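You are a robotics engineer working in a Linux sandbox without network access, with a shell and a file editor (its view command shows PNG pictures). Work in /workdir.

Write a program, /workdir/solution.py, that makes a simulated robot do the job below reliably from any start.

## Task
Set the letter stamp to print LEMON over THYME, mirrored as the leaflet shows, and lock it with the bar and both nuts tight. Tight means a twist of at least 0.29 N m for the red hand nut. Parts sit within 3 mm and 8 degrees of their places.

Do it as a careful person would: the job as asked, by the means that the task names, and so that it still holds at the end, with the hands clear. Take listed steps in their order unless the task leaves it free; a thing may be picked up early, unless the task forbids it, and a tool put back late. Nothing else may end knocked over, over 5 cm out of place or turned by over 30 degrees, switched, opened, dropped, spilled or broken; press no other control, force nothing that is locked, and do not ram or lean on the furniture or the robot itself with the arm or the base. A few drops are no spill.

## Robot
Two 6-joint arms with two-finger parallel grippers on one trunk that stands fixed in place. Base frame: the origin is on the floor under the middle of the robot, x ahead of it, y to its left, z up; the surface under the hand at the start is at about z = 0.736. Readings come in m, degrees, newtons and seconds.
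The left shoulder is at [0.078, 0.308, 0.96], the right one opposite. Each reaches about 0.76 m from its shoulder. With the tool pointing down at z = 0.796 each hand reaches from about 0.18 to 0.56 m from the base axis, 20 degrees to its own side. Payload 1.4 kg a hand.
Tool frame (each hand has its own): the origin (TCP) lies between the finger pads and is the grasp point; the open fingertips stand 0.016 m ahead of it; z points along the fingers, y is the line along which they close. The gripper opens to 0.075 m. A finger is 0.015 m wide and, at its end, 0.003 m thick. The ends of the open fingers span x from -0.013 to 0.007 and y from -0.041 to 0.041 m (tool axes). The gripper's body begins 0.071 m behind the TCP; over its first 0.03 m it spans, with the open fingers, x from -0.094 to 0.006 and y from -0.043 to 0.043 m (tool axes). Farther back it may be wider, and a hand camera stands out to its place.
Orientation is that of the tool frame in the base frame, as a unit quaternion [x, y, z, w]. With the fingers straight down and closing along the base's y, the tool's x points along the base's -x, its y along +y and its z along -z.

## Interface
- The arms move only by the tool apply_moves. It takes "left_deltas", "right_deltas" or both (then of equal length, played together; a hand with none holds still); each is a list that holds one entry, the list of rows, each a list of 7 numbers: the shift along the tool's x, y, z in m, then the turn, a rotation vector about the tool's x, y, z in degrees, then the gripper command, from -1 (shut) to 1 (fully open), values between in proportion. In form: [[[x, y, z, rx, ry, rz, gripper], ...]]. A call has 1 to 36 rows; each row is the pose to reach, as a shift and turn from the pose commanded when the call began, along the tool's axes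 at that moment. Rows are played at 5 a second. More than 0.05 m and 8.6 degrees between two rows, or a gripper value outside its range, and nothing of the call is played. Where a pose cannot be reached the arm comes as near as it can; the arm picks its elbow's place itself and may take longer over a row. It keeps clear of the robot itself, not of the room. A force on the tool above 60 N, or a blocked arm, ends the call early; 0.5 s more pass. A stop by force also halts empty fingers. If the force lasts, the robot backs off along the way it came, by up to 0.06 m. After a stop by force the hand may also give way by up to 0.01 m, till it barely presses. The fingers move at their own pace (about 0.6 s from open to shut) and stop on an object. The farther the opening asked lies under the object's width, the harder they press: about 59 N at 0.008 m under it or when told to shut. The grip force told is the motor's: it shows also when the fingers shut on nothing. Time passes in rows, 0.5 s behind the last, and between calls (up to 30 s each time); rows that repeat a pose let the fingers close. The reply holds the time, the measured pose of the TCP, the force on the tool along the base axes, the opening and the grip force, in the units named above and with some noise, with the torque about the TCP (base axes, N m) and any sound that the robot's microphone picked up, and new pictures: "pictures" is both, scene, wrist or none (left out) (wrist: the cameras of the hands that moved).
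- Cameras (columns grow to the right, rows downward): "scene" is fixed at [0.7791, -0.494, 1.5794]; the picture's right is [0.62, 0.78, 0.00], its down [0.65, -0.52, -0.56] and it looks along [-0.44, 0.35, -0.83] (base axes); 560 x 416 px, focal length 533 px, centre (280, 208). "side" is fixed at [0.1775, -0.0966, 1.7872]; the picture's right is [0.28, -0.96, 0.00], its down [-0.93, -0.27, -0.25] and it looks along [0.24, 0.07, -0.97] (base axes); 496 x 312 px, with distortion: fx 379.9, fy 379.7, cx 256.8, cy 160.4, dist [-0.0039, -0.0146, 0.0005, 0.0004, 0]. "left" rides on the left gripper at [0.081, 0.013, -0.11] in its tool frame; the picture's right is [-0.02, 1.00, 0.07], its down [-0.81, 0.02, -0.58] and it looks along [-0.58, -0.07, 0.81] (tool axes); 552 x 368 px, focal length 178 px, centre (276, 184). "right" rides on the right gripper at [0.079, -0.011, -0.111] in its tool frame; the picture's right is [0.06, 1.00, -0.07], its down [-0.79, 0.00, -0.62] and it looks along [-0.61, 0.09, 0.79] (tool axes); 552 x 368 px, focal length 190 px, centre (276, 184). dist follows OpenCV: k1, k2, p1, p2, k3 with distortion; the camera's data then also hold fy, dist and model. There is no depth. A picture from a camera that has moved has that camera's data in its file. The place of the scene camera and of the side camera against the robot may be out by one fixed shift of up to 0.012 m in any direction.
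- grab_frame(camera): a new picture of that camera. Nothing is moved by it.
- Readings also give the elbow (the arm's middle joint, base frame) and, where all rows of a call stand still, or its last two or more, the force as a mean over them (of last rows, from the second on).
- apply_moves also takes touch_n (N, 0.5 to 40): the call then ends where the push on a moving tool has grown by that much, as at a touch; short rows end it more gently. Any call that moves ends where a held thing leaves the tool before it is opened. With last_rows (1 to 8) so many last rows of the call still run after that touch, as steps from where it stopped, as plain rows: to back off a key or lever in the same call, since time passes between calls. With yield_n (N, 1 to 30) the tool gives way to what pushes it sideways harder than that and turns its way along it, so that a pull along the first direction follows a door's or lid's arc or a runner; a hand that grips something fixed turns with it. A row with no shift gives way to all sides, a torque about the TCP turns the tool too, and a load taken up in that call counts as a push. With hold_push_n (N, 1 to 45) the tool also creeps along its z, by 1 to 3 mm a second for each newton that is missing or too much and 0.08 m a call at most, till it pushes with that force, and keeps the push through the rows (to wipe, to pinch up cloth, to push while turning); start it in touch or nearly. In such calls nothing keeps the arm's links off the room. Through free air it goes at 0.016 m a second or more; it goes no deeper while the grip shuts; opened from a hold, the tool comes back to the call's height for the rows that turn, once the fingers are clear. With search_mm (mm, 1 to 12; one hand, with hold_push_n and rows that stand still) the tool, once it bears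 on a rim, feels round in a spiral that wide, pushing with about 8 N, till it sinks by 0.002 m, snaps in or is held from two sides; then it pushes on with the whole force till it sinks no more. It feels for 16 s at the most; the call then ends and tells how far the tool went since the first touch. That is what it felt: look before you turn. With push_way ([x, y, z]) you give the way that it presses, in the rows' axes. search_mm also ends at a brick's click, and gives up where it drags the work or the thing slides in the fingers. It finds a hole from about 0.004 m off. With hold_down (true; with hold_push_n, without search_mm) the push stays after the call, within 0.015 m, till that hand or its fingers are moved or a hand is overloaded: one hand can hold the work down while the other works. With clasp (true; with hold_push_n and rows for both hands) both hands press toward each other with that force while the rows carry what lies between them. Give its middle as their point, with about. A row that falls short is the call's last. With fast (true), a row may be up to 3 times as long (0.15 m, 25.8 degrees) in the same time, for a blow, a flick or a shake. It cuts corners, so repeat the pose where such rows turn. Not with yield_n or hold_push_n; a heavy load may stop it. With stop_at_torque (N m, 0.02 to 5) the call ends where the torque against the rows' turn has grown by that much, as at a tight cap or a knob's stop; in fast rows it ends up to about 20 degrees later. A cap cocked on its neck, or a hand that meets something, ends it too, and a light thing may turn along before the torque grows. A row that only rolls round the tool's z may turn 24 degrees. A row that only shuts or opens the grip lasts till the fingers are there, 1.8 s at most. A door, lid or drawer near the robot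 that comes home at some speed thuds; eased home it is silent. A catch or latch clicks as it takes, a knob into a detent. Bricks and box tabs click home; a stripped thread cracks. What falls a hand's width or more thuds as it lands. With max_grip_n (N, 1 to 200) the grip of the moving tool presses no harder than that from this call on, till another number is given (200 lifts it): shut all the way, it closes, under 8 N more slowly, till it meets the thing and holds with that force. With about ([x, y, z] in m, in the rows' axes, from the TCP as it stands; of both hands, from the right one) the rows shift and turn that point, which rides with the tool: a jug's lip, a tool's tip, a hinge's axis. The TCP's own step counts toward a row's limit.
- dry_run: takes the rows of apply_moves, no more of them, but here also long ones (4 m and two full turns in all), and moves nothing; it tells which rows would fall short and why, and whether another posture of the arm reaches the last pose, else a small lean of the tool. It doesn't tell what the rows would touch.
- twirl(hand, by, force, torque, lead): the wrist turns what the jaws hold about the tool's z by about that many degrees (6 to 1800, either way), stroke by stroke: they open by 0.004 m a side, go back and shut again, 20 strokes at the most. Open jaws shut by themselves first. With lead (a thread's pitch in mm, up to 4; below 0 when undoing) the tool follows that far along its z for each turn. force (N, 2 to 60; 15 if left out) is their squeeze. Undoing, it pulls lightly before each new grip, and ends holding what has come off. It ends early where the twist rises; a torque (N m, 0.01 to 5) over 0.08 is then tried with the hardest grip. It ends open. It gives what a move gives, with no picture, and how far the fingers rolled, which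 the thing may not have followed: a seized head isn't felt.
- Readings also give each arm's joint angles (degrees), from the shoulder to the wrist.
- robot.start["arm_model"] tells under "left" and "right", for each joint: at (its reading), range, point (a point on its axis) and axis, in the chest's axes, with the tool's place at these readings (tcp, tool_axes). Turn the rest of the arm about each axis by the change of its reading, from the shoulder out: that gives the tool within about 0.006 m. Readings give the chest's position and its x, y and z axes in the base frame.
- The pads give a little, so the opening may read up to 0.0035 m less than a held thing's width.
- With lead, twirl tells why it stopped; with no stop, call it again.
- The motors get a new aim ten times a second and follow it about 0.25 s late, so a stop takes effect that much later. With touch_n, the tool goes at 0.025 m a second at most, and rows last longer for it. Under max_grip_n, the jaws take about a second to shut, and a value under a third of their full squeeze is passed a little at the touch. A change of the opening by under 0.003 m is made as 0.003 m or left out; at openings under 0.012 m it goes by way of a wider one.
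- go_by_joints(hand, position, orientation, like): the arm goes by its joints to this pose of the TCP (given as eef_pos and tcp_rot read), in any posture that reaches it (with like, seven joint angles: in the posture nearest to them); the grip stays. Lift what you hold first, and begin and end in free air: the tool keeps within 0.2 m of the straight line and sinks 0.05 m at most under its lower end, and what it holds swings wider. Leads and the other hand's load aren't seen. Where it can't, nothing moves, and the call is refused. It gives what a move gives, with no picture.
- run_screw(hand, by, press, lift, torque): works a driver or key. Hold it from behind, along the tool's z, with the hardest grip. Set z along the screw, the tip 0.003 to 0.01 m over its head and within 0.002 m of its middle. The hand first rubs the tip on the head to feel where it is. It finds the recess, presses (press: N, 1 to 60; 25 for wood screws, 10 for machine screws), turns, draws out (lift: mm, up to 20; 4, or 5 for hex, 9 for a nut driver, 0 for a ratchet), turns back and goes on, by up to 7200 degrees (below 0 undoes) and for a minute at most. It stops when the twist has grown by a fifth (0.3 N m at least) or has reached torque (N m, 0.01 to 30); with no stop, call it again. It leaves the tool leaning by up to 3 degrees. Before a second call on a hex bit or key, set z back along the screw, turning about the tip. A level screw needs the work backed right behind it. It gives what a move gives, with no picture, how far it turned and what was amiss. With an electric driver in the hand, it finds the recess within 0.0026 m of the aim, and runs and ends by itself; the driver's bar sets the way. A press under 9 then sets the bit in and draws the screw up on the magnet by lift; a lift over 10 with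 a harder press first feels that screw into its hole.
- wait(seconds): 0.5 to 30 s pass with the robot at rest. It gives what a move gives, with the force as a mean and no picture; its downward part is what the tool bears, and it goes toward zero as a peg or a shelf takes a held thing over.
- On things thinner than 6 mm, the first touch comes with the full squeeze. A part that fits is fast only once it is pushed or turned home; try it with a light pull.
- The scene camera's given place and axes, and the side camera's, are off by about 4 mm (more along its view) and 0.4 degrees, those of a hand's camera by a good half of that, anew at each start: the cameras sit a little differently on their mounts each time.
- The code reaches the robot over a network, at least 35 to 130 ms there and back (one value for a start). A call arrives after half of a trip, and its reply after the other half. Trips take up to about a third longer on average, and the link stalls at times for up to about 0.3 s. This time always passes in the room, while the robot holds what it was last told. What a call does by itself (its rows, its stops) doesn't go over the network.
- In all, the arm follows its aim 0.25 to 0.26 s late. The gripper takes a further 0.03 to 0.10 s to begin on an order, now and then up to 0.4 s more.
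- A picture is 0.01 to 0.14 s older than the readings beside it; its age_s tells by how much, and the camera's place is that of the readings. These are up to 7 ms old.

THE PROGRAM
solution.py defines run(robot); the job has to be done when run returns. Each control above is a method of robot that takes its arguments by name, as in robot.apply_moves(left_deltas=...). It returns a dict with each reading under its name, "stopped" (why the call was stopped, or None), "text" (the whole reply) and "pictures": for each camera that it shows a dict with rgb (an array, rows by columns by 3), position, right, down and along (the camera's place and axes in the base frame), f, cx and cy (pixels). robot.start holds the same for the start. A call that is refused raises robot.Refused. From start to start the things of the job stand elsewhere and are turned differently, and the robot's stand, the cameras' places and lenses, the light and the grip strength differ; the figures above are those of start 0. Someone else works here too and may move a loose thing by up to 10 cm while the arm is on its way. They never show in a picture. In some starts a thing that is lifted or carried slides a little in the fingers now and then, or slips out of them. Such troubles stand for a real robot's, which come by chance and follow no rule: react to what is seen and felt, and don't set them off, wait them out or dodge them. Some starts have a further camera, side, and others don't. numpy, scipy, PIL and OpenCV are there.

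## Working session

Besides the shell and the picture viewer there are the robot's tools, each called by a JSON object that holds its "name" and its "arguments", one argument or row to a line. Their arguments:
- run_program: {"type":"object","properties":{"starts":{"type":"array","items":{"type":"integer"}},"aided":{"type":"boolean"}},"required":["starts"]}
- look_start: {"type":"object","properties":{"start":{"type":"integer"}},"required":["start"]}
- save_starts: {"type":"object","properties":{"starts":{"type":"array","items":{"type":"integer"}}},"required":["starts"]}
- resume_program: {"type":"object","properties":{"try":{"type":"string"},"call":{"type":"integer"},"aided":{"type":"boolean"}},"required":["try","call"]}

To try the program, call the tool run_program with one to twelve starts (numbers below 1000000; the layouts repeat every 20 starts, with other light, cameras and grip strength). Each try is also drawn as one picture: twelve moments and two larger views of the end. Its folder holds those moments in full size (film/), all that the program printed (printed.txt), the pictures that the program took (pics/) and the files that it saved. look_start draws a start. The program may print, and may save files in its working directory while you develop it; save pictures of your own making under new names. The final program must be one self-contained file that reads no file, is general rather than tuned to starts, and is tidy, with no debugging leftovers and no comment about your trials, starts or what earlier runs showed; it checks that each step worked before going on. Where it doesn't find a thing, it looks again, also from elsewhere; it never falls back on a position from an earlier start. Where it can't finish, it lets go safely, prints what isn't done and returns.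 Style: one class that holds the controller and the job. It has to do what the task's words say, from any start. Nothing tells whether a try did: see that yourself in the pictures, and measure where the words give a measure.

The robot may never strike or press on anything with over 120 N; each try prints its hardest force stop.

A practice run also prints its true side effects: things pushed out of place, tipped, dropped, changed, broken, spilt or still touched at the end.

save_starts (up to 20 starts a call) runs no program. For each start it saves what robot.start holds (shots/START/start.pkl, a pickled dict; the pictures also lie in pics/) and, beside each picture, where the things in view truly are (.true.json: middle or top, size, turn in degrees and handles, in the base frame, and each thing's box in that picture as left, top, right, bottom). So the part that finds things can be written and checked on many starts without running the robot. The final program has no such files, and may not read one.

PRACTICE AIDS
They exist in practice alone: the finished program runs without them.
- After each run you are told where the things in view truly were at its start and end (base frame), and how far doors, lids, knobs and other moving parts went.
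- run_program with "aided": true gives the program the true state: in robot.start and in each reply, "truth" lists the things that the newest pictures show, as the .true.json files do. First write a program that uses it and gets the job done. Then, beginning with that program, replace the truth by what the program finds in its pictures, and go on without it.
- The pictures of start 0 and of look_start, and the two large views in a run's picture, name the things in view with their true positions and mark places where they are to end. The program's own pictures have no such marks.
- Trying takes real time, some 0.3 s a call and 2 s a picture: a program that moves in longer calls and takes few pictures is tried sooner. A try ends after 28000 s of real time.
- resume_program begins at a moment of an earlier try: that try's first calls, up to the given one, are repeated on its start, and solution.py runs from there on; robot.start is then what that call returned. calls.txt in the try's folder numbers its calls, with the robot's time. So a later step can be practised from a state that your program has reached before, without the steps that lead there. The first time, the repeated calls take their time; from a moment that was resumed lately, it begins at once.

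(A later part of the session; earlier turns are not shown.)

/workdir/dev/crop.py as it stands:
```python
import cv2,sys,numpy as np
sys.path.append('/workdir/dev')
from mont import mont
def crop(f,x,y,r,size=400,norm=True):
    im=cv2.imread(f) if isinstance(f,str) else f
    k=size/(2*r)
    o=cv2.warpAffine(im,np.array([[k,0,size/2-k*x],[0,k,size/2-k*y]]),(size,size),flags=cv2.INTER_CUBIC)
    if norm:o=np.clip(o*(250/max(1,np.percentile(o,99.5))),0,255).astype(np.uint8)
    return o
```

```bash
cd /workdir; for d in runs/056*; do echo $d pics=$(ls $d/pics | wc -l) last=$(ls -t --full-time $d/pics | sed -n 2p | awk '{print $6,substr($7,1,8),$9}') printed=$(stat -c '%y %s' $d/printed.txt | cut -c1-19,36-); done; cat runs/056_start480/printed.txt | head
```

```text
runs/056_start480 pics=354 last=1970-01-01 00:00:00 000_left.json printed=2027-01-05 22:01:45 0
runs/056_start481 pics=398 last=1970-01-01 00:00:00 000_left.json printed=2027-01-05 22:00:57 0
runs/056_start482 pics=392 last=1970-01-01 00:00:00 000_left.json printed=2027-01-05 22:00:21 0
runs/056_start483 pics=388 last=1970-01-01 00:00:00 000_left.json printed=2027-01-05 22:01:52 0
runs/056_start484 pics=374 last=1970-01-01 00:00:00 000_left.json printed=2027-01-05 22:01:48 0
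runs/056_start485 pics=404 last=1970-01-01 00:00:00 000_left.json printed=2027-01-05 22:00:14 0
runs/056_start486 pics=402 last=1970-01-01 00:00:00 000_left.json printed=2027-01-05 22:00:12 0
runs/056_start487 pics=392 last=1970-01-01 00:00:00 000_left.json printed=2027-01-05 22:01:47 0
runs/056_start488 pics=416 last=1970-01-01 00:00:00 000_left.json printed=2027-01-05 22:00:20 0
runs/056_start489 pics=354 last=1970-01-01 00:00:00 000_left.json printed=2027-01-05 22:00:58 0
runs/056_start490 pics=392 last=1970-01-01 00:00:00 000_left.json printed=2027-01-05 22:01:02 0
runs/056_start491 pics=382 last=1970-01-01 00:00:00 000_left.json printed=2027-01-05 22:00:59 0
```

```bash
cd /workdir; stat -c '%y %z %n' runs/056_start48[0-3] runs/056_start48[0-3]/pics | cut -c1-19,36-55,72-; find runs/056* -type f -printf '%C+ %p\n' | sort | tail -2
```

```text
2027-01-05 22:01:45 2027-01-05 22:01:45 runs/056_start480
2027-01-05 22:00:57 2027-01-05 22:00:57 runs/056_start481
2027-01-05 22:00:21 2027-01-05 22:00:21 runs/056_start482
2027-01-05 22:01:52 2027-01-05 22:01:52 runs/056_start483
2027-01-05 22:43:17 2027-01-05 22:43:17 runs/056_start480/pics
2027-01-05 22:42:29 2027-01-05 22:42:29 runs/056_start481/pics
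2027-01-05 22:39:11 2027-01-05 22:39:11 runs/056_start482/pics
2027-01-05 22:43:18 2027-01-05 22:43:18 runs/056_start483/pics
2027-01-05+22:43:21.1756298940 runs/056_start488/.link/answer860
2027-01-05+22:43:21.1790241740 runs/056_start488/.link/call861
```

{"name": "run_program", "arguments": {
  "starts": [500,501,502,503,504,505,506,507,508,509,510,511]
}}

```text
start 500: the program ran to its end; ended at 1594 s after 843 calls; force stops 0; side effects: none; picture: runs/057_start500/film.png
truly, at the start (base frame, m): letter stamp block middle [0.448, -0.168, 0.759], turned 13.0 degrees; letter l block middle [0.328, -0.05, 0.752], turned 63.0 degrees; letter e block middle [0.446, 0.005, 0.752], turned -38.0 degrees; letter m block middle [0.471, -0.073, 0.752], turned 161.0 degrees; letter o block middle [0.52, -0.031, 0.752], turned 110.0 degrees; letter n block middle [0.423, 0.264, 0.756], turned 131.0 degrees; letter t block middle [0.41, -0.036, 0.752], turned -160.0 degrees; letter h block middle [0.328, 0.016, 0.752], turned -36.0 degrees; letter y block middle [0.556, 0.106, 0.752], turned -44.0 degrees; letter m block middle [0.509, -0.432, 0.752], turned -114.0 degrees; letter e block middle [0.339, -0.328, 0.752], turned 88.0 degrees; brass lock bar middle [0.266, -0.101, 0.74], turned -86.0 degrees; red hand nut middle [0.418, 0.339, 0.742], turned 141.0 degrees; red hand nut middle [0.277, -0.267, 0.742], turned 25.0 degrees; letter a block middle [0.41, 0.135, 0.756], turned -95.0 degrees; short type mat middle [0.446, -0.315, 0.738], turned -90.0 degrees
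truly, at the end (base frame, m): letter stamp block middle [0.355, -0.119, 0.759], turned -75.0 degrees; letter l block middle [0.377, -0.145, 0.774], turned -76.0 degrees; letter e block middle [0.331, -0.094, 0.774], turned -75.0 degrees; letter m block middle [0.37, -0.116, 0.774], turned -76.0 degrees; letter o block middle [0.366, -0.101, 0.774], turned -76.0 degrees; letter n block middle [0.362, -0.086, 0.774], turned 105.0 degrees; letter t block middle [0.347, -0.153, 0.774], turned -75.0 degrees; letter h block middle [0.343, -0.139, 0.774], turned -75.0 degrees; letter y block middle [0.339, -0.124, 0.774], turned -75.0 degrees; letter m block middle [0.335, -0.109, 0.774], turned -75.0 degrees; letter e block middle [0.374, -0.131, 0.774], turned -75.0 degrees; brass lock bar middle [0.354, -0.12, 0.77], turned -76.0 degrees; red hand nut middle [0.338, -0.055, 0.779], turned -169.0 degrees; red hand nut middle [0.371, -0.184, 0.779], turned 85.0 degrees; short type mat middle [0.446, -0.315, 0.738], turned -90.0 degrees; letter a block middle [0.41, 0.135, 0.756], turned -95.0 degrees

start 501: the program ran to its end; ended at 1646 s after 943 calls; force stops 0; side effects: none; picture: runs/057_start501/film.png
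truly, at the start (base frame, m): letter stamp block middle [0.513, -0.127, 0.756], turned -83.0 degrees; letter l block middle [0.358, 0.071, 0.748], turned -57.0 degrees; letter e block middle [0.573, -0.059, 0.748], turned 173.0 degrees; letter m block middle [0.655, -0.066, 0.748], turned -19.0 degrees; letter o block middle [0.446, 0.213, 0.752], turned 115.0 degrees; letter n block middle [0.646, -0.179, 0.748], turned -73.0 degrees; letter t block middle [0.655, 0.145, 0.748], turned 25.0 degrees; letter h block middle [0.606, -0.218, 0.748], turned 144.0 degrees; letter y block middle [0.436, -0.382, 0.748], turned 170.0 degrees; letter m block middle [0.374, 0.145, 0.748], turned -4.0 degrees; letter e block middle [0.571, -0.48, 0.748], turned 22.0 degrees; brass lock bar middle [0.391, -0.112, 0.736], turned -71.0 degrees; red hand nut middle [0.389, 0.011, 0.739], turned -8.0 degrees; red hand nut middle [0.382, -0.229, 0.739], turned 73.0 degrees; letter a block middle [0.495, 0.108, 0.752], turned -85.0 degrees; long type mat middle [0.524, 0.139, 0.734], turned -79.0 degrees
truly, at the end (base frame, m): letter stamp block middle [0.427, -0.11, 0.756], turned -80.0 degrees; letter l block middle [0.405, -0.081, 0.772], turned 100.0 degrees; letter e block middle [0.408, -0.097, 0.772], turned 100.0 degrees; letter m block middle [0.41, -0.113, 0.772], turned 100.0 degrees; letter o block middle [0.414, -0.129, 0.772], turned 100.0 degrees; letter n block middle [0.417, -0.145, 0.772], turned -80.0 degrees; letter t block middle [0.438, -0.076, 0.772], turned 100.0 degrees; letter h block middle [0.441, -0.092, 0.772], turned -81.0 degrees; letter y block middle [0.443, -0.108, 0.772], turned 100.0 degrees; letter m block middle [0.446, -0.123, 0.772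], turned 100.0 degrees; letter e block middle [0.449, -0.139, 0.772], turned 100.0 degrees; brass lock bar middle [0.427, -0.11, 0.767], turned 100.0 degrees; red hand nut middle [0.415, -0.041, 0.778], turned 42.0 degrees; red hand nut middle [0.439, -0.179, 0.778], turned -85.0 degrees; short type mat middle [0.574, -0.342, 0.734], turned -87.0 degrees; letter a block middle [0.495, 0.108, 0.752], turned -85.0 degrees

start 502: the program ran to its end; ended at 1789 s after 961 calls; force stops 0; side effects: none; picture: runs/057_start502/film.png
truly, at the start (base frame, m): letter stamp block middle [0.585, 0.149, 0.764], turned -6.0 degrees; letter l block middle [0.513, 0.425, 0.76], turned -176.0 degrees; letter e block middle [0.356, 0.027, 0.756], turned -157.0 degrees; letter m block middle [0.431, 0.155, 0.756], turned -175.0 degrees; letter o block middle [0.676, 0.04, 0.756], turned 33.0 degrees; letter n block middle [0.424, 0.32, 0.756], turned 90.0 degrees; letter t block middle [0.431, -0.17, 0.756], turned -169.0 degrees; letter h block middle [0.473, 0.504, 0.756], turned 138.0 degrees; letter y block middle [0.628, 0.431, 0.76], turned 80.0 degrees; letter m block middle [0.59, -0.004, 0.756], turned -26.0 degrees; letter e block middle [0.391, 0.123, 0.756], turned 8.0 degrees; brass lock bar middle [0.436, 0.014, 0.744], turned -92.0 degrees; red hand nut middle [0.446, 0.199, 0.746], turned 159.0 degrees; red hand nut middle [0.508, -0.299, 0.746], turned -107.0 degrees; short type mat middle [0.553, -0.137, 0.742], turned -92.0 degrees; letter a block middle [0.531, 0.314, 0.76], turned -97.0 degrees
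truly, at the end (base frame, m): letter stamp block middle [0.435, 0.034, 0.764], turned 65.0 degrees; letter l block middle [0.437, -0.004, 0.78], turned -115.0 degrees; letter e block middle [0.433, 0.071, 0.78], turned -115.0 degrees; letter m block middle [0.451, 0.026, 0.78], turned -115.0 degrees; letter o block middle [0.458, 0.041, 0.78], turned 65.0 degrees; letter n block middle [0.465, 0.056, 0.78], turned 64.0 degrees; letter t block middle [0.406, 0.011, 0.78], turned -115.0 degrees; letter h block middle [0.412, 0.026, 0.78], turned -115.0 degrees; letter y block middle [0.419, 0.041, 0.78], turned -115.0 degrees; letter m block middle [0.426, 0.056, 0.78], turned -115.0 degrees; letter e block middle [0.444, 0.011, 0.78], turned -115.0 degrees; brass lock bar middle [0.435, 0.034, 0.776], turned -115.0 degrees; red hand nut middle [0.466, 0.099, 0.786], turned 77.0 degrees; red hand nut middle [0.405, -0.031, 0.786], turned -46.0 degrees; letter a block middle [0.531, 0.314, 0.76], turned -97.0 degrees; long type mat middle [0.567, 0.338, 0.742], turned -92.0 degrees

start 503: the program ran to its end; ended at 1636 s after 965 calls; force stops 1, the hardest at 60 N; side effects: none; picture: runs/057_start503/film.png
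truly, at the start (base frame, m): letter stamp block middle [0.527, -0.191, 0.756], turned -171.0 degrees; letter l block middle [0.352, 0.088, 0.748], turned 137.0 degrees; letter e block middle [0.413, -0.288, 0.748], turned -35.0 degrees; letter m block middle [0.358, -0.432, 0.748], turned 26.0 degrees; letter o block middle [0.415, 0.087, 0.75], turned 91.0 degrees; letter n block middle [0.509, -0.02, 0.748], turned 70.0 degrees; letter t block middle [0.364, 0.178, 0.748], turned -14.0 degrees; letter h block middle [0.654, -0.128, 0.748], turned 113.0 degrees; letter y block middle [0.421, -0.078, 0.748], turned 179.0 degrees; letter m block middle [0.699, -0.344, 0.748], turned 153.0 degrees; letter e block middle [0.526, -0.062, 0.748], turned 39.0 degrees; brass lock bar middle [0.369, -0.078, 0.736], turned -85.0 degrees; red hand nut middle [0.696, 0.133, 0.738], turned 168.0 degrees; red hand nut middle [0.316, -0.054, 0.738], turned 106.0 degrees; letter a block middle [0.468, 0.101, 0.752], turned -91.0 degrees; long type mat middle [0.501, 0.129, 0.734], turned -86.0 degrees
truly, at the end (base frame, m): letter stamp block middle [0.393, -0.112, 0.756], turned -94.0 degrees; letter l block middle [0.378, -0.079, 0.772], turned 86.0 degrees; letter e block middle [0.407, -0.146, 0.772], turned 85.0 degrees; letter m block middle [0.376, -0.112, 0.772], turned 86.0 degrees; letter o block middle [0.375, -0.128, 0.772], turned 87.0 degrees; letter n block middle [0.373, -0.144, 0.772], turned 86.0 degrees; letter t block middle [0.412, -0.081, 0.772], turned 86.0 degrees; letter h block middle [0.411, -0.097, 0.772], turned -94.0 degrees; letter y block middle [0.409, -0.113, 0.772], turned 86.0 degrees; letter m block middle [0.408, -0.13, 0.772],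 turned 86.0 degrees; letter e block middle [0.377, -0.095, 0.772], turned 86.0 degrees; brass lock bar middle [0.393, -0.112, 0.767], turned -94.0 degrees; red hand nut middle [0.388, -0.184, 0.778], turned 172.0 degrees; red hand nut middle [0.397, -0.041, 0.778], turned 47.0 degrees; short type mat middle [0.536, -0.345, 0.734], turned -86.0 degrees; letter a block middle [0.468, 0.101, 0.752], turned -91.0 degrees

start 504: the program ran to its end; ended at 1676 s after 940 calls; force stops 0; side effects: none; picture: runs/057_start504/film.png
truly, at the start (base frame, m): letter stamp block middle [0.502, -0.185, 0.758], turned -52.0 degrees; letter l block middle [0.584, 0.297, 0.749], turned 169.0 degrees; letter e block middle [0.508, -0.37, 0.753], turned -148.0 degrees; letter m block middle [0.311, -0.067, 0.749], turned -145.0 degrees; letter o block middle [0.649, -0.201, 0.749], turned -63.0 degrees; letter n block middle [0.309, -0.44, 0.749], turned 66.0 degrees; letter t block middle [0.382, 0.084, 0.749], turned -86.0 degrees; letter h block middle [0.351, -0.21, 0.749], turned -66.0 degrees; letter y block middle [0.608, -0.436, 0.749], turned -25.0 degrees; letter m block middle [0.634, -0.117, 0.749], turned 180.0 degrees; letter e block middle [0.701, 0.162, 0.749], turned -118.0 degrees; brass lock bar middle [0.384, -0.105, 0.736], turned -92.0 degrees; red hand nut middle [0.4, 0.161, 0.739], turned 102.0 degrees; red hand nut middle [0.352, -0.269, 0.739], turned 124.0 degrees; short type mat middle [0.491, -0.417, 0.734], turned -83.0 degrees
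truly, at the end (base frame, m): letter stamp block middle [0.375, -0.106, 0.758], turned -87.0 degrees; letter l block middle [0.355, -0.073, 0.774], turned 93.0 degrees; letter e block middle [0.356, -0.09, 0.774], turned 94.0 degrees; letter m block middle [0.394, -0.123, 0.774], turned 93.0 degrees; letter o block middle [0.358, -0.125, 0.774], turned 93.0 degrees; letter n block middle [0.359, -0.142, 0.774], turned 94.0 degrees; letter t block middle [0.391, -0.071, 0.774], turned 93.0 degrees; letter h block middle [0.392, -0.088, 0.774], turned -87.0 degrees; letter y block middle [0.393, -0.105, 0.774], turned 93.0 degrees; letter m block middle [0.357, -0.107, 0.774], turned 93.0 degrees; letter e block middle [0.395, -0.14, 0.774], turned 93.0 degrees; brass lock bar middle [0.375, -0.106, 0.77], turned -87.0 degrees; red hand nut middle [0.379, -0.182, 0.781], turned -9.0 degrees; red hand nut middle [0.37, -0.03, 0.781], turned 8.0 degrees; short type mat middle [0.491, -0.418, 0.734], turned -83.0 degrees; letter a block middle [0.495, 0.082, 0.753], turned -98.0 degrees

start 505: the program ran to its end; ended at 1948 s after 1042 calls; force stops 0; side effects: none; picture: runs/057_start505/film.png
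truly, at the start (base frame, m): letter stamp block middle [0.414, -0.191, 0.764], turned 89.0 degrees; letter l block middle [0.527, -0.134, 0.756], turned -162.0 degrees; letter e block middle [0.201, -0.368, 0.756], turned -143.0 degrees; letter m block middle [0.506, -0.101, 0.756], turned -60.0 degrees; letter o block middle [0.255, 0.115, 0.756], turned -141.0 degrees; letter n block middle [0.26, -0.388, 0.756], turned 112.0 degrees; letter t block middle [0.551, -0.231, 0.756], turned 54.0 degrees; letter h block middle [0.486, -0.522, 0.756], turned 80.0 degrees; letter y block middle [0.432, -0.073, 0.756], turned -111.0 degrees; letter m block middle [0.346, -0.098, 0.756], turned 30.0 degrees; letter e block middle [0.541, 0.044, 0.756], turned -102.0 degrees; brass lock bar middle [0.243, -0.255, 0.744], turned -94.0 degrees; red hand nut middle [0.535, 0.195, 0.746], turned -109.0 degrees; red hand nut middle [0.316, -0.208, 0.746], turned 46.0 degrees; letter a block middle [0.377, 0.044, 0.76], turned -95.0 degrees; letter r block middle [0.447, 0.094, 0.76], turned -88.0 degrees
truly, at the end (base frame, m): letter stamp block middle [0.341, -0.152, 0.764], turned 87.0 degrees; letter l block middle [0.357, -0.185, 0.78], turned -93.0 degrees; letter e block middle [0.326, -0.117, 0.78], turned -93.0 degrees; letter m block middle [0.325, -0.134, 0.78], turned -93.0 degrees; letter o block middle [0.359, -0.136, 0.78], turned -92.0 degrees; letter n block middle [0.36, -0.119, 0.78], turned -93.0 degrees; letter t block middle [0.323, -0.184, 0.78], turned -93.0 degrees; letter h block middle [0.324, -0.167, 0.78], turned -93.0 degrees; letter y block middle [0.324, -0.151, 0.78], turned -94.0 degrees; letter m block middle [0.358, -0.152, 0.78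], turned -93.0 degrees; letter e block middle [0.357, -0.169, 0.78], turned -93.0 degrees; brass lock bar middle [0.341, -0.152, 0.776], turned 87.0 degrees; red hand nut middle [0.337, -0.224, 0.786], turned 133.0 degrees; red hand nut middle [0.345, -0.08, 0.786], turned -170.0 degrees; short type mat middle [0.412, -0.406, 0.742], turned -90.0 degrees; letter r block middle [0.447, 0.094, 0.76], turned -88.0 degrees

start 506: the program ran to its end; ended at 1919 s after 1039 calls; force stops 0; side effects: none; picture: runs/057_start506/film.png
truly, at the start (base frame, m): letter stamp block middle [0.546, -0.028, 0.764], turned -172.0 degrees; letter l block middle [0.702, -0.281, 0.756], turned 93.0 degrees; letter e block middle [0.461, 0.337, 0.756], turned 179.0 degrees; letter m block middle [0.489, -0.119, 0.756], turned 120.0 degrees; letter o block middle [0.625, 0.183, 0.756], turned 4.0 degrees; letter n block middle [0.507, -0.477, 0.756], turned -146.0 degrees; letter t block middle [0.672, 0.09, 0.756], turned -4.0 degrees; letter h block middle [0.353, 0.039, 0.756], turned 23.0 degrees; letter y block middle [0.432, -0.195, 0.756], turned -65.0 degrees; letter m block middle [0.353, 0.106, 0.756], turned -10.0 degrees; letter e block middle [0.691, 0.229, 0.756], turned 29.0 degrees; brass lock bar middle [0.404, -0.059, 0.743], turned -89.0 degrees; red hand nut middle [0.385, -0.216, 0.745], turned -38.0 degrees; red hand nut middle [0.381, -0.336, 0.745], turned 74.0 degrees; letter a block middle [0.489, 0.142, 0.76], turned -90.0 degrees; long type mat middle [0.522, 0.17, 0.741], turned -85.0 degrees
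truly, at the end (base frame, m): letter stamp block middle [0.433, -0.063, 0.764], turned 107.0 degrees; letter l block middle [0.46, -0.091, 0.781], turned -74.0 degrees; letter e block middle [0.455, -0.074, 0.781], turned -74.0 degrees; letter m block middle [0.45, -0.058, 0.781], turned -72.0 degrees; letter o block middle [0.444, -0.041, 0.781], turned -73.0 degrees; letter n block middle [0.439, -0.025, 0.781], turned -73.0 degrees; letter t block middle [0.426, -0.101, 0.781], turned -73.0 degrees; letter h block middle [0.421, -0.085, 0.781], turned 108.0 degrees; letter y block middle [0.416, -0.068, 0.781], turned -71.0 degrees; letter m block middle [0.411, -0.051, 0.781], turned -73.0 degrees; letter e block middle [0.406, -0.035, 0.781], turned -73.0 degrees; brass lock bar middle [0.433, -0.063, 0.776], turned 108.0 degrees; red hand nut middle [0.411, 0.009, 0.787], turned -31.0 degrees; red hand nut middle [0.455, -0.135, 0.787], turned 75.0 degrees; letter a block middle [0.489, 0.142, 0.76], turned -90.0 degrees; short type mat middle [0.566, -0.303, 0.741], turned -85.0 degrees

start 507: the program ran to its end; ended at 1756 s after 987 calls; force stops 0; side effects: none; picture: runs/057_start507/film.png
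truly, at the start (base frame, m): letter stamp block middle [0.522, -0.1, 0.755], turned -95.0 degrees; letter l block middle [0.562, 0.038, 0.747], turned 25.0 degrees; letter e block middle [0.415, -0.222, 0.751], turned 135.0 degrees; letter m block middle [0.416, -0.091, 0.747], turned -145.0 degrees; letter o block middle [0.402, 0.144, 0.747], turned -105.0 degrees; letter n block middle [0.425, 0.072, 0.747], turned 95.0 degrees; letter t block middle [0.593, 0.004, 0.747], turned -5.0 degrees; letter h block middle [0.425, -0.054, 0.747], turned 62.0 degrees; letter y block middle [0.321, -0.196, 0.747], turned -11.0 degrees; letter m block middle [0.349, 0.14, 0.747], turned -87.0 degrees; letter e block middle [0.514, -0.327, 0.751], turned -125.0 degrees; brass lock bar middle [0.373, -0.005, 0.734], turned -88.0 degrees; red hand nut middle [0.365, 0.312, 0.737], turned -125.0 degrees; red hand nut middle [0.577, -0.212, 0.737], turned -30.0 degrees; short type mat middle [0.415, -0.293, 0.732], turned -58.0 degrees; letter a block middle [0.503, 0.162, 0.751], turned -98.0 degrees
truly, at the end (base frame, m): letter stamp block middle [0.445, -0.056, 0.755], turned -83.0 degrees; letter l block middle [0.425, -0.026, 0.771], turned 97.0 degrees; letter e block middle [0.466, -0.086, 0.771], turned 97.0 degrees; letter m block middle [0.429, -0.058, 0.771], turned 97.0 degrees; letter o block middle [0.431, -0.074, 0.771], turned -83.0 degrees; letter n block middle [0.432, -0.09, 0.771], turned 97.0 degrees; letter t block middle [0.458, -0.021, 0.771], turned 98.0 degrees; letter h block middle [0.46, -0.038, 0.771], turned 98.0 degrees; letter y block middle [0.462, -0.054, 0.771], turned 97.0 degrees; letter m block middle [0.464, -0.07, 0.771],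 turned 96.0 degrees; letter e block middle [0.426, -0.042, 0.771], turned 97.0 degrees; brass lock bar middle [0.446, -0.055, 0.766], turned -83.0 degrees; red hand nut middle [0.454, -0.127, 0.776], turned -124.0 degrees; red hand nut middle [0.436, 0.015, 0.776], turned 114.0 degrees; short type mat middle [0.415, -0.293, 0.732], turned -58.0 degrees; letter a block middle [0.503, 0.162, 0.751], turned -98.0 degrees

start 508: the program ran to its end; ended at 1786 s after 982 calls; force stops 0; side effects: none; picture: runs/057_start508/film.png
truly, at the start (base frame, m): letter stamp block middle [0.498, -0.089, 0.764], turned -81.0 degrees; letter l block middle [0.58, -0.216, 0.755], turned 131.0 degrees; letter e block middle [0.383, -0.356, 0.755], turned 160.0 degrees; letter m block middle [0.41, -0.019, 0.755], turned -153.0 degrees; letter o block middle [0.637, 0.232, 0.755], turned 2.0 degrees; letter n block middle [0.334, 0.033, 0.755], turned -86.0 degrees; letter t block middle [0.612, -0.182, 0.755], turned 26.0 degrees; letter h block middle [0.35, -0.24, 0.755], turned 47.0 degrees; letter y block middle [0.431, 0.246, 0.759], turned 107.0 degrees; letter m block middle [0.6, -0.073, 0.755], turned -138.0 degrees; letter e block middle [0.54, -0.424, 0.759], turned 54.0 degrees; brass lock bar middle [0.402, -0.136, 0.742], turned -101.0 degrees; red hand nut middle [0.326, -0.132, 0.745], turned -38.0 degrees; red hand nut middle [0.469, -0.229, 0.745], turned 126.0 degrees; letter a block middle [0.474, 0.122, 0.759], turned -92.0 degrees; long type mat middle [0.508, 0.149, 0.74], turned -87.0 degrees
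truly, at the end (base frame, m): letter stamp block middle [0.387, -0.076, 0.764], turned -87.0 degrees; letter l block middle [0.368, -0.043, 0.78], turned 93.0 degrees; letter e block middle [0.369, -0.06, 0.78], turned 93.0 degrees; letter m block middle [0.37, -0.077, 0.78], turned 93.0 degrees; letter o block middle [0.371, -0.094, 0.78], turned 93.0 degrees; letter n block middle [0.372, -0.111, 0.78], turned 93.0 degrees; letter t block middle [0.403, -0.041, 0.78], turned 93.0 degrees; letter h block middle [0.404, -0.057, 0.78], turned -87.0 degrees; letter y block middle [0.405, -0.074, 0.78], turned 94.0 degrees; letter m block middle [0.406, -0.091, 0.78], turned 93.0 degrees; letter e block middle [0.408, -0.109, 0.78], turned 93.0 degrees; brass lock bar middle [0.387, -0.075, 0.775], turned -86.0 degrees; red hand nut middle [0.392, -0.15, 0.786], turned 24.0 degrees; red hand nut middle [0.383, -0.001, 0.786], turned -139.0 degrees; short type mat middle [0.562, -0.355, 0.74], turned -95.0 degrees; letter a block middle [0.474, 0.122, 0.759], turned -92.0 degrees

start 509: the program ran to its end; ended at 1872 s after 1078 calls; force stops 0; side effects: none; picture: runs/057_start509/film.png
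truly, at the start (base frame, m): letter stamp block middle [0.55, 0.04, 0.761], turned 175.0 degrees; letter l block middle [0.484, 0.151, 0.757], turned -157.0 degrees; letter e block middle [0.385, 0.284, 0.753], turned 111.0 degrees; letter m block middle [0.6, 0.332, 0.757], turned -157.0 degrees; letter o block middle [0.701, 0.312, 0.753], turned -37.0 degrees; letter n block middle [0.354, -0.188, 0.753], turned 44.0 degrees; letter t block middle [0.394, -0.329, 0.753], turned -66.0 degrees; letter h block middle [0.399, 0.084, 0.753], turned -8.0 degrees; letter y block middle [0.535, -0.155, 0.757], turned 106.0 degrees; letter m block middle [0.473, -0.192, 0.756], turned 67.0 degrees; letter e block middle [0.549, 0.388, 0.753], turned 111.0 degrees; brass lock bar middle [0.406, -0.072, 0.74], turned -88.0 degrees; red hand nut middle [0.561, -0.055, 0.742], turned -8.0 degrees; red hand nut middle [0.425, -0.269, 0.742], turned -96.0 degrees; letter a block middle [0.512, 0.208, 0.757], turned -90.0 degrees; letter r block middle [0.576, 0.264, 0.757], turned -83.0 degrees
truly, at the end (base frame, m): letter stamp block middle [0.429, 0.007, 0.761], turned -107.0 degrees; letter l block middle [0.421, 0.046, 0.778], turned 73.0 degrees; letter e block middle [0.416, 0.029, 0.778], turned 73.0 degrees; letter m block middle [0.411, 0.012, 0.778], turned 73.0 degrees; letter o block middle [0.406, -0.005, 0.778], turned 73.0 degrees; letter n block middle [0.401, -0.021, 0.778], turned 74.0 degrees; letter t block middle [0.456, 0.035, 0.778], turned 73.0 degrees; letter h block middle [0.451, 0.018, 0.778], turned 73.0 degrees; letter y block middle [0.446, 0.002, 0.778], turned 73.0 degrees; letter m block middle [0.441, -0.015, 0.778], turned 74.0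 degrees; letter e block middle [0.435, -0.032, 0.778], turned 73.0 degrees; brass lock bar middle [0.428, 0.006, 0.774], turned 73.0 degrees; red hand nut middle [0.451, 0.08, 0.785], turned 21.0 degrees; red hand nut middle [0.407, -0.066, 0.785], turned -33.0 degrees; letter a block middle [0.512, 0.208, 0.757], turned -90.0 degrees; long type mat middle [0.544, 0.236, 0.737], turned -84.0 degrees

start 510: the program ran to its end; ended at 1176 s after 746 calls; force stops 0; side effects: ls bar is still touched; picture: runs/057_start510/film.png
truly, at the start (base frame, m): letter stamp block middle [0.463, -0.113, 0.766], turned -171.0 degrees; letter l block middle [0.298, -0.069, 0.758], turned -124.0 degrees; letter e block middle [0.338, -0.262, 0.758], turned -7.0 degrees; letter m block middle [0.297, -0.191, 0.758], turned 76.0 degrees; letter o block middle [0.502, -0.019, 0.758], turned 86.0 degrees; letter n block middle [0.281, 0.099, 0.758], turned -37.0 degrees; letter t block middle [0.282, 0.151, 0.758], turned -94.0 degrees; letter h block middle [0.551, 0.001, 0.758], turned -55.0 degrees; letter y block middle [0.402, -0.021, 0.758], turned -175.0 degrees; letter m block middle [0.546, 0.122, 0.758], turned -121.0 degrees; letter e block middle [0.286, -0.135, 0.758], turned -174.0 degrees; brass lock bar middle [0.322, 0.064, 0.746], turned -96.0 degrees; red hand nut middle [0.454, 0.048, 0.749], turned 124.0 degrees; red hand nut middle [0.451, -0.389, 0.749], turned 24.0 degrees; letter a block middle [0.406, 0.185, 0.762], turned -92.0 degrees; long type mat middle [0.44, 0.212, 0.744], turned -87.0 degrees
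truly, at the end (base frame, m): letter stamp block middle [0.377, -0.051, 0.766], turned -101.0 degrees; letter l block middle [0.367, -0.017, 0.782], turned 79.0 degrees; letter e block middle [0.365, -0.032, 0.782], turned 80.0 degrees; letter m block middle [0.361, -0.048, 0.782], turned 80.0 degrees; letter o block middle [0.359, -0.064, 0.782], turned -100.0 degrees; letter n block middle [0.355, -0.08, 0.782], turned 79.0 degrees; letter t block middle [0.399, -0.023, 0.782], turned 80.0 degrees; letter h block middle [0.396, -0.038, 0.782], turned -101.0 degrees; letter y block middle [0.393, -0.054, 0.782], turned 80.0 degrees; letter m block middle [0.391, -0.07, 0.782], turned 80.0 degrees; letter e block middle [0.388, -0.086, 0.782], turned 80.0 degrees; brass lock bar middle [0.445, -0.065, 0.818], turned -106.0 degrees; red hand nut middle [0.454, 0.048, 0.749], turned 124.0 degrees; red hand nut middle [0.451, -0.389, 0.749], turned 24.0 degrees; short type mat middle [0.469, -0.262, 0.744], turned -87.0 degrees; letter stamp leaflet middle [0.704, 0.001, 0.879], turned -86.0 degrees
Not done, as there were too many setbacks: bar, nut, nut

start 511: the program ran to its end; ended at 1147 s after 651 calls; force stops 0; side effects: none; picture: runs/057_start511/film.png
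truly, at the start (base frame, m): letter stamp block middle [0.462, -0.186, 0.767], turned 139.0 degrees; letter l block middle [0.343, -0.402, 0.759], turned -63.0 degrees; letter e block middle [0.474, -0.553, 0.759], turned 70.0 degrees; letter m block middle [0.618, -0.069, 0.759], turned 156.0 degrees; letter o block middle [0.555, 0.161, 0.763], turned -127.0 degrees; letter n block middle [0.316, 0.176, 0.759], turned 18.0 degrees; letter t block middle [0.525, 0.011, 0.763], turned -120.0 degrees; letter h block middle [0.334, -0.229, 0.759], turned -170.0 degrees; letter y block middle [0.577, -0.114, 0.759], turned 26.0 degrees; letter m block middle [0.702, -0.313, 0.759], turned 93.0 degrees; letter e block middle [0.631, 0.183, 0.759], turned 168.0 degrees; brass lock bar middle [0.323, -0.117, 0.747], turned -87.0 degrees; red hand nut middle [0.366, 0.038, 0.749], turned -56.0 degrees; red hand nut middle [0.585, -0.271, 0.749], turned -151.0 degrees; letter a block middle [0.466, 0.076, 0.763], turned -99.0 degrees; short type mat middle [0.477, -0.375, 0.745], turned -93.0 degrees
truly, at the end (base frame, m): letter stamp block middle [0.394, -0.074, 0.767], turned 109.0 degrees; letter l block middle [0.42, -0.099, 0.782], turned -71.0 degrees; letter e block middle [0.415, -0.084, 0.782], turned -71.0 degrees; letter m block middle [0.41, -0.069, 0.782], turned -71.0 degrees; letter o block middle [0.404, -0.054, 0.782], turned 109.0 degrees; letter n block middle [0.417, 0.023, 0.755], turned 176.0 degrees; letter t block middle [0.525, 0.011, 0.763], turned -120.0 degrees; letter h block middle [0.334, -0.229, 0.759], turned -170.0 degrees; letter y block middle [0.577, -0.114, 0.759], turned 26.0 degrees; letter m block middle [0.702, -0.313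, 0.759], turned 93.0 degrees; letter e block middle [0.631, 0.183, 0.759], turned 168.0 degrees; brass lock bar middle [0.323, -0.117, 0.747], turned -87.0 degrees; red hand nut middle [0.362, 0.036, 0.749], turned -56.0 degrees; red hand nut middle [0.585, -0.271, 0.749], turned -151.0 degrees; short type mat middle [0.477, -0.375, 0.745], turned -93.0 degrees; letter a block middle [0.466, 0.076, 0.763], turned -99.0 degrees
Not done, as no N was found: N, T, H, Y, M, E, bar, nut, nut
```

```bash
cd /workdir; ls runs/057_start510; ls runs/057_start510/pics | tail -4; tail -175 runs/057_start510/calls.txt | awk '{printf "%s:%s:%s ", $1,$2,substr($4,1,2)}'; echo; cat dev/mont.py dev/pv.py
```

```text
calls.txt
film
film.png
pics
printed.txt
solution.py
793_left.json
793_left.png
797_left.json
797_left.png
572:896.0:gr 573:897.6:ap 574:899.2:ap 575:900.7:ap 576:902.1:ap 577:904.2:ap 578:904.3:gr 579:906.1:ap 580:913.9:ap 581:916.8:ap 582:918.4:ap 583:919.5:ap 584:919.5:gr 585:921.2:ap 586:922.7:ap 587:924.3:ap 588:926.4:ap 589:926.5:gr 590:928.9:ap 591:936.7:ap 592:939.6:ap 593:940.4:ap 594:941.5:ap 595:943.4:ap 596:944.6:ap 597:945.3:ap 598:946.7:ap 599:946.8:gr 600:953.3:ap 601:953.3:gr 602:955.7:ap 603:955.7:gr 604:957.8:ap 605:957.8:gr 606:960.0:ap 607:961.3:ap 608:962.8:ap 609:964.0:ap 610:964.9:ap 611:972.5:ap 612:974.4:ap 613:975.1:ap 614:976.3:ap 615:978.2:ap 616:979.5:ap 617:980.2:ap 618:981.6:ap 619:981.6:gr 620:986.0:ap 621:989.3:ap 622:989.4:gr 623:993.1:ap 624:997.4:ap 625:997.5:gr 626:998.7:ap 627:1001.0:ap 628:1001.1:gr 629:1005.0:ap 630:1008.3:ap 631:1008.4:gr 632:1012.1:ap 633:1016.4:ap 634:1016.5:gr 635:1017.7:ap 636:1020.0:ap 637:1020.1:gr 638:1024.1:ap 639:1027.5:ap 640:1027.5:gr 641:1033.1:ap 642:1037.5:ap 643:1037.5:gr 644:1038.7:ap 645:1040.9:ap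 646:1040.9:gr 647:1044.8:ap 648:1048.1:ap 649:1048.2:gr 650:1052.6:ap 651:1052.6:gr 652:1055.9:ap 653:1056.0:gr 654:1057.4:ap 655:1058.5:ap 656:1060.1:ap 657:1061.6:ap 658:1062.8:ap 659:1062.8:gr 660:1064.0:ap 661:1065.0:ap 662:1066.7:ap 663:1066.8:gr 664:1069.2:ap 665:1069.2:gr 666:1070.6:ap 667:1072.8:ap 668:1072.8:gr 669:1076.4:ap 670:1076.5:gr 671:1077.9:ap 672:1079.1:ap 673:1081.8:ap 674:1081.9:gr 675:1084.7:ap 676:1084.8:gr 677:1086.1:ap 678:1087.3:ap 679:1088.4:ap 680:1090.4:ap 681:1090.4:gr 682:1093.3:ap 683:1093.4:gr 684:1094.7:ap 685:1095.9:ap 686:1097.0:ap 687:1099.2:ap 688:1099.2:gr 689:1102.0:ap 690:1102.1:gr 691:1103.4:ap 692:1104.5:ap 693:1106.8:ap 694:1106.8:gr 695:1109.9:ap 696:1110.0:gr 697:1111.3:ap 698:1112.4:ap 699:1113.6:ap 700:1115.7:ap 701:1115.8:gr 702:1119.2:ap 703:1119.3:gr 704:1120.6:ap 705:1121.8:ap 706:1124.7:ap 707:1124.7:gr 708:1127.2:ap 709:1127.3:gr 710:1128.6:ap 711:1129.8:ap 712:1130.9:ap 713:1132.9:ap 714:1132.9:gr 715:1136.4:ap 716:1136.4:gr 717:1137.8:ap 718:1139.0:ap 719:1140.1:ap 720:1142.8:ap 721:1142.9:gr 722:1145.7:ap 723:1145.7:gr 724:1147.0:ap 725:1148.2:ap 726:1150.3:ap 727:1150.4:gr 728:1153.2:ap 729:1153.2:gr 730:1154.6:ap 731:1155.8:ap 732:1157.9:ap 733:1158.0:gr 734:1161.4:ap 735:1161.5:gr 736:1162.8:ap 737:1163.9:ap 738:1166.7:ap 739:1166.7:gr 740:1169.5:ap 741:1169.5:gr 742:1170.8:ap 743:1172.0:ap 744:1174.6:ap 745:1174.6:gr 746:1176.0:ap 
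import cv2,numpy as np,sys
def mont(ims,cols,scale=1):
    ims=[cv2.imread(i) if isinstance(i,str) else i for i in ims]
    if scale!=1: ims=[cv2.resize(i,None,fx=scale,fy=scale,interpolation=cv2.INTER_CUBIC) for i in ims]
    h=max(i.shape[0] for i in ims);w=max(i.shape[1] for i in ims)
    rows=(len(ims)+cols-1)//cols
    o=np.zeros((rows*h,cols*w,3),np.uint8)
    for k,i in enumerate(ims):
        if i.ndim==2:i=np.dstack([i]*3)
        o[k//cols*h:k//cols*h+i.shape[0],k%cols*w:k%cols*w+i.shape[1]]=i
    return o
if __name__=='__main__':
    cv2.imwrite(sys.argv[1],mont(sys.argv[4:],int(sys.argv[2]),float(sys.argv[3])))
# pv.py run mode n...   pictures by their number p..; mode f=full, c=crop round the fingers
import sys,glob,os;sys.path.append('/workdir/dev')
from crop import *
d='/workdir/runs/'+sys.argv[1];F=sorted(glob.glob(d+'/pics/*.png'),key=lambda f:int(os.path.basename(f).split('_')[0]));N=sorted({int(os.path.basename(f).split('_')[0]) for f in F});ims=[]
for n in sys.argv[3:]:
    f=[f for f in F if int(os.path.basename(f).split('_')[0])==N[int(n)]][0]
    im=cv2.imread(f) if sys.argv[2]=='f' else crop(f,276,165,{'c':55,'m':100}[sys.argv[2]],330)
    cv2.putText(im,n,(2,14),0,.5,(255,0,0),1);ims.append(im)
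cv2.imwrite('/workdir/dev/a.png',mont(ims,min(len(ims),2 if sys.argv[2]=='f' else 4)))
```

View /workdir/runs/057_start510/film.png

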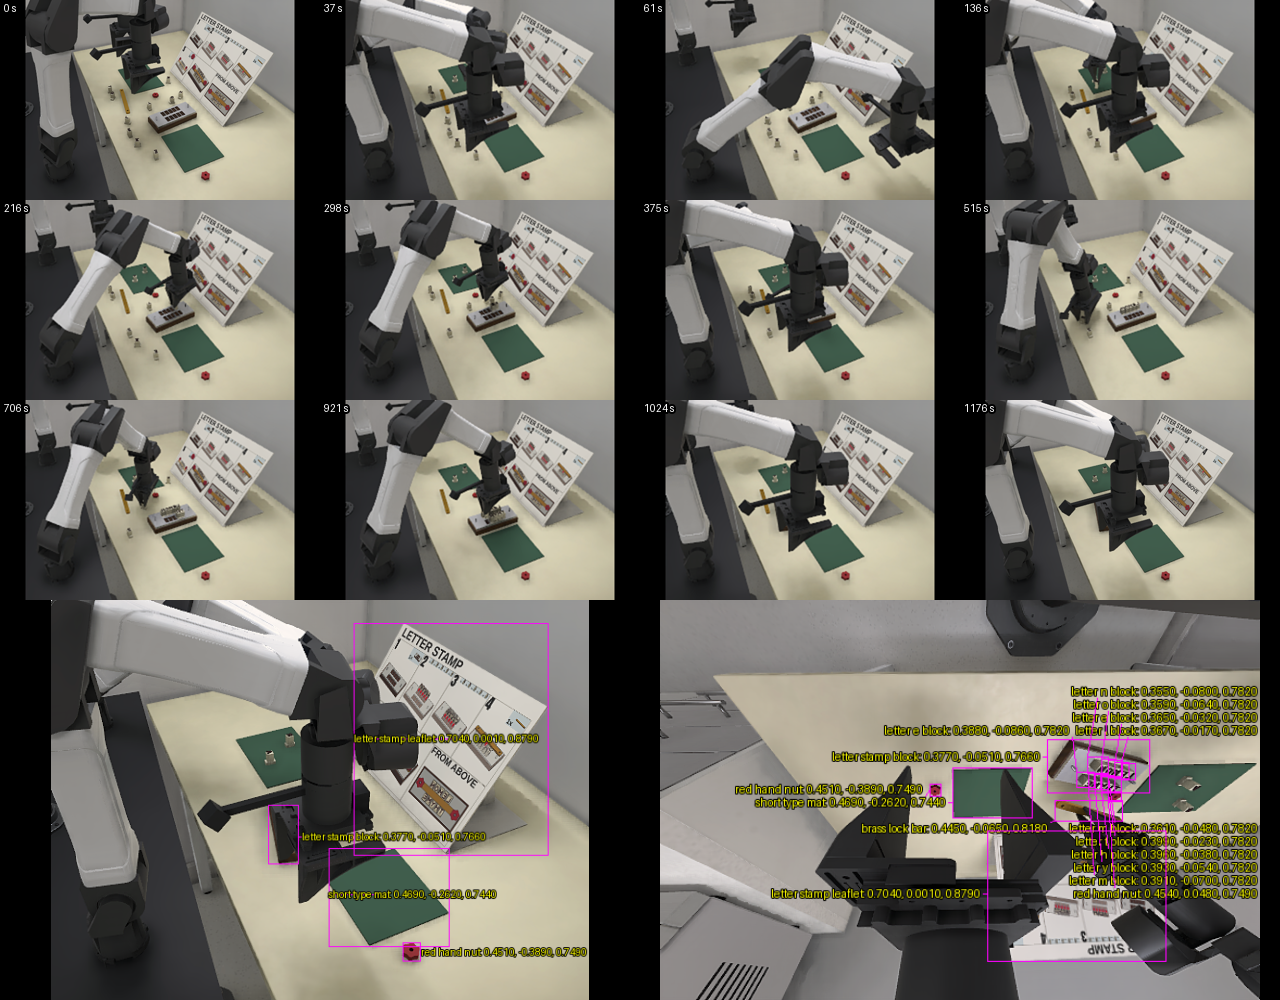

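View /workdir/runs/057_start511/film.png

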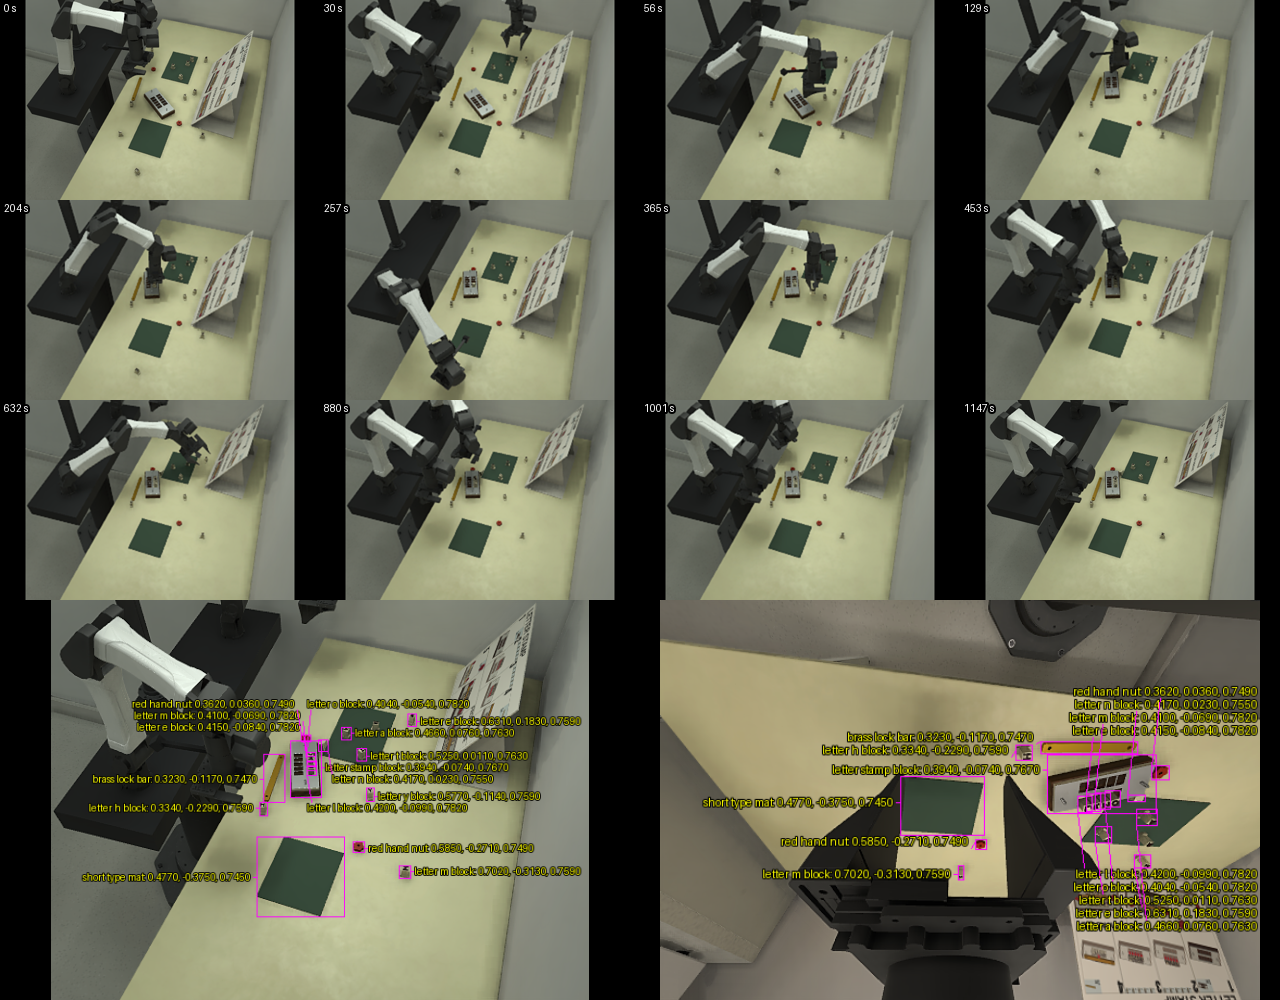

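```bash
cd /workdir; ls runs/057_start510/pics/*.png | wc -l; ls runs/057_start510/pics/*.png | tail -62 | xargs -n1 basename | tr '\n' ' '; echo; python dev/pv.py 057_start510 f -38 -37 -36 -35 -33 -31 -27 -26 -25 -24; cp dev/a.png dev/a510.png; ls runs/057_start511/pics/*.png | xargs -n1 basename | tr '\n' ' ' | sed 's/.png//g;s/ight//g;s/eft//g'; sed -n 230,330p runs/057_start511/calls.txt | awk '{printf "%s:%s:%s ", $1,$2,substr($4,1,2)}'
```

```text
203
560_right.png 573_right.png 575_right.png 577_right.png 579_right.png 584_right.png 589_right.png 591_right.png 601_right.png 603_right.png 605_right.png 612_right.png 617_right.png 619_right.png 625_right.png 631_right.png 637_right.png 647_right.png 649_right.png 651_right.png 653_right.png 668_right.png 671_left.png 674_right.png 677_right.png 680_left.png 683_right.png 686_right.png 690_left.png 693_right.png 696_right.png 699_left.png 701_left.png 703_left.png 709_left.png 713_left.png 715_left.png 718_left.png 720_left.png 725_left.png 727_left.png 732_left.png 734_left.png 739_left.png 741_left.png 745_left.png 747_left.png 752_left.png 754_left.png 758_left.png 760_left.png 765_left.png 768_left.png 773_left.png 775_left.png 779_left.png 781_left.png 785_left.png 787_left.png 791_left.png 793_left.png 797_left.png 
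000_l 000_r 000_scene 000_side 001_l 002_r 006_scene 007_r 008_l 009_side 011_l 014_l 016_l 018_l 021_l 023_l 026_l 028_l 030_l 033_l 035_l 037_l 040_l 042_l 046_r 048_r 051_r 053_r 055_r 058_r 060_r 062_r 065_r 067_r 069_r 072_r 074_r 076_r 079_r 081_r 083_r 103_r 106_r 108_r 110_r 118_r 122_r 125_r 131_r 141_r 147_r 158_r 161_r 163_r 165_r 173_r 179_r 181_r 187_r 199_r 201_r 204_r 206_r 214_r 220_r 222_r 234_r 236_r 238_r 244_r 249_r 251_r 257_r 268_r 271_l 274_l 276_l 283_l 289_l 291_l 298_l 310_l 312_l 314_l 316_l 324_l 329_l 335_r 337_r 341_l 343_l 346_r 348_r 351_l 354_l 357_r 359_r 362_l 364_l 366_l 370_r 372_r 374_r 376_r 379_l 382_r 384_r 386_r 390_l 393_r 395_r 397_r 399_r 401_r 404_r 406_r 409_r 411_r 413_r 416_l 418_l 420_l 422_l 424_l 426_l 428_l 431_l 433_l 435_l 437_l 439_l 441_l 443_l 446_r 448_r 450_r 452_r 454_r 456_r 459_r 461_r 463_r 465_r 467_r 469_r 471_r 473_r 476_r 478_r 480_r 483_l 485_l 487_l 489_l 491_l 494_r 496_r 498_r 501_r 504_l 506_l 508_l 510_l 513_r 516_l 518_l 520_l 522_l 524_l 527_l 529_l 532_r 534_r 537_l 539_l 541_l 543_l 545_l 547_l 549_l 551_l 553_l 555_l 557_l 559_l 561_l 564_l 567_r 569_r 571_r 573_r 575_r 577_r 579_r 581_r 583_r 585_r 587_r 589_r 591_r 593_r 597_l 600_r 602_r 604_r 607_l 609_l 611_l 613_l 616_r 619_l 622_l 625_r 628_l 631_r 633_r 635_r 637_r 640_l 643_r 646_l 650_r 652_r 655_l 657_l 660_r 663_l 665_l 667_l 669_l 671_l 673_l 675_l 678_l 680_l 683_l 685_l 687_l 689_l 692_r 695_l 698_r 700_r 230:390.5:ap 231:391.6:ap 232:393.7:ap 233:394.9:ap 234:395.7:ap 235:397.1:ap 236:397.2:gr 237:401.2:ap 238:404.8:ap 239:404.9:gr 240:407.9:ap 241:408.0:gr 242:409.6:ap 243:409.7:gr 244:411.2:ap 245:412.4:ap 246:413.6:ap 247:415.2:ap 248:416.4:ap 249:417.8:ap 250:417.9:gr 251:419.2:ap 252:420.4:ap 253:421.6:ap 254:422.6:ap 255:424.4:ap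 256:424.5:gr 257:427.4:ap 258:427.5:gr 259:429.5:ap 260:431.1:ap 261:432.7:ap 262:434.1:ap 263:436.3:ap 264:436.4:gr 265:438.6:ap 266:439.8:ap 267:447.6:ap 268:450.6:ap 269:451.4:ap 270:452.6:ap 271:454.6:ap 272:455.8:ap 273:456.6:ap 274:458.0:ap 275:458.1:gr 276:461.2:ap 277:461.3:gr 278:464.0:ap 279:464.1:gr 280:466.6:ap 281:466.7:gr 282:468.4:ap 283:469.6:ap 284:470.8:ap 285:472.0:ap 286:473.6:ap 287:475.0:ap 288:476.4:ap 289:476.5:gr 290:477.8:ap 291:478.8:ap 292:480.6:ap 293:480.7:gr 294:483.2:ap 295:484.0:go 296:487.4:ap 297:488.2:go 298:491.2:ap 299:491.3:gr 300:493.9:ap 301:494.0:gr 302:501.4:ap 303:505.2:ap 304:505.3:gr 305:510.8:ap 306:510.9:gr 307:514.7:ap 308:518.5:ap 309:518.6:gr 310:522.6:ap 311:522.7:gr 312:527.7:ap 313:531.3:ap 314:531.4:gr 315:536.2:ap 316:536.3:gr 317:540.3:ap 318:543.3:ap 319:543.4:gr 320:547.1:ap 321:547.2:gr 322:551.9:ap 323:556.1:ap 324:556.2:gr 325:558.7:ap 326:558.8:gr 327:561.0:ap 328:561.1:gr 329:564.6:ap 330:567.6:ap 
```

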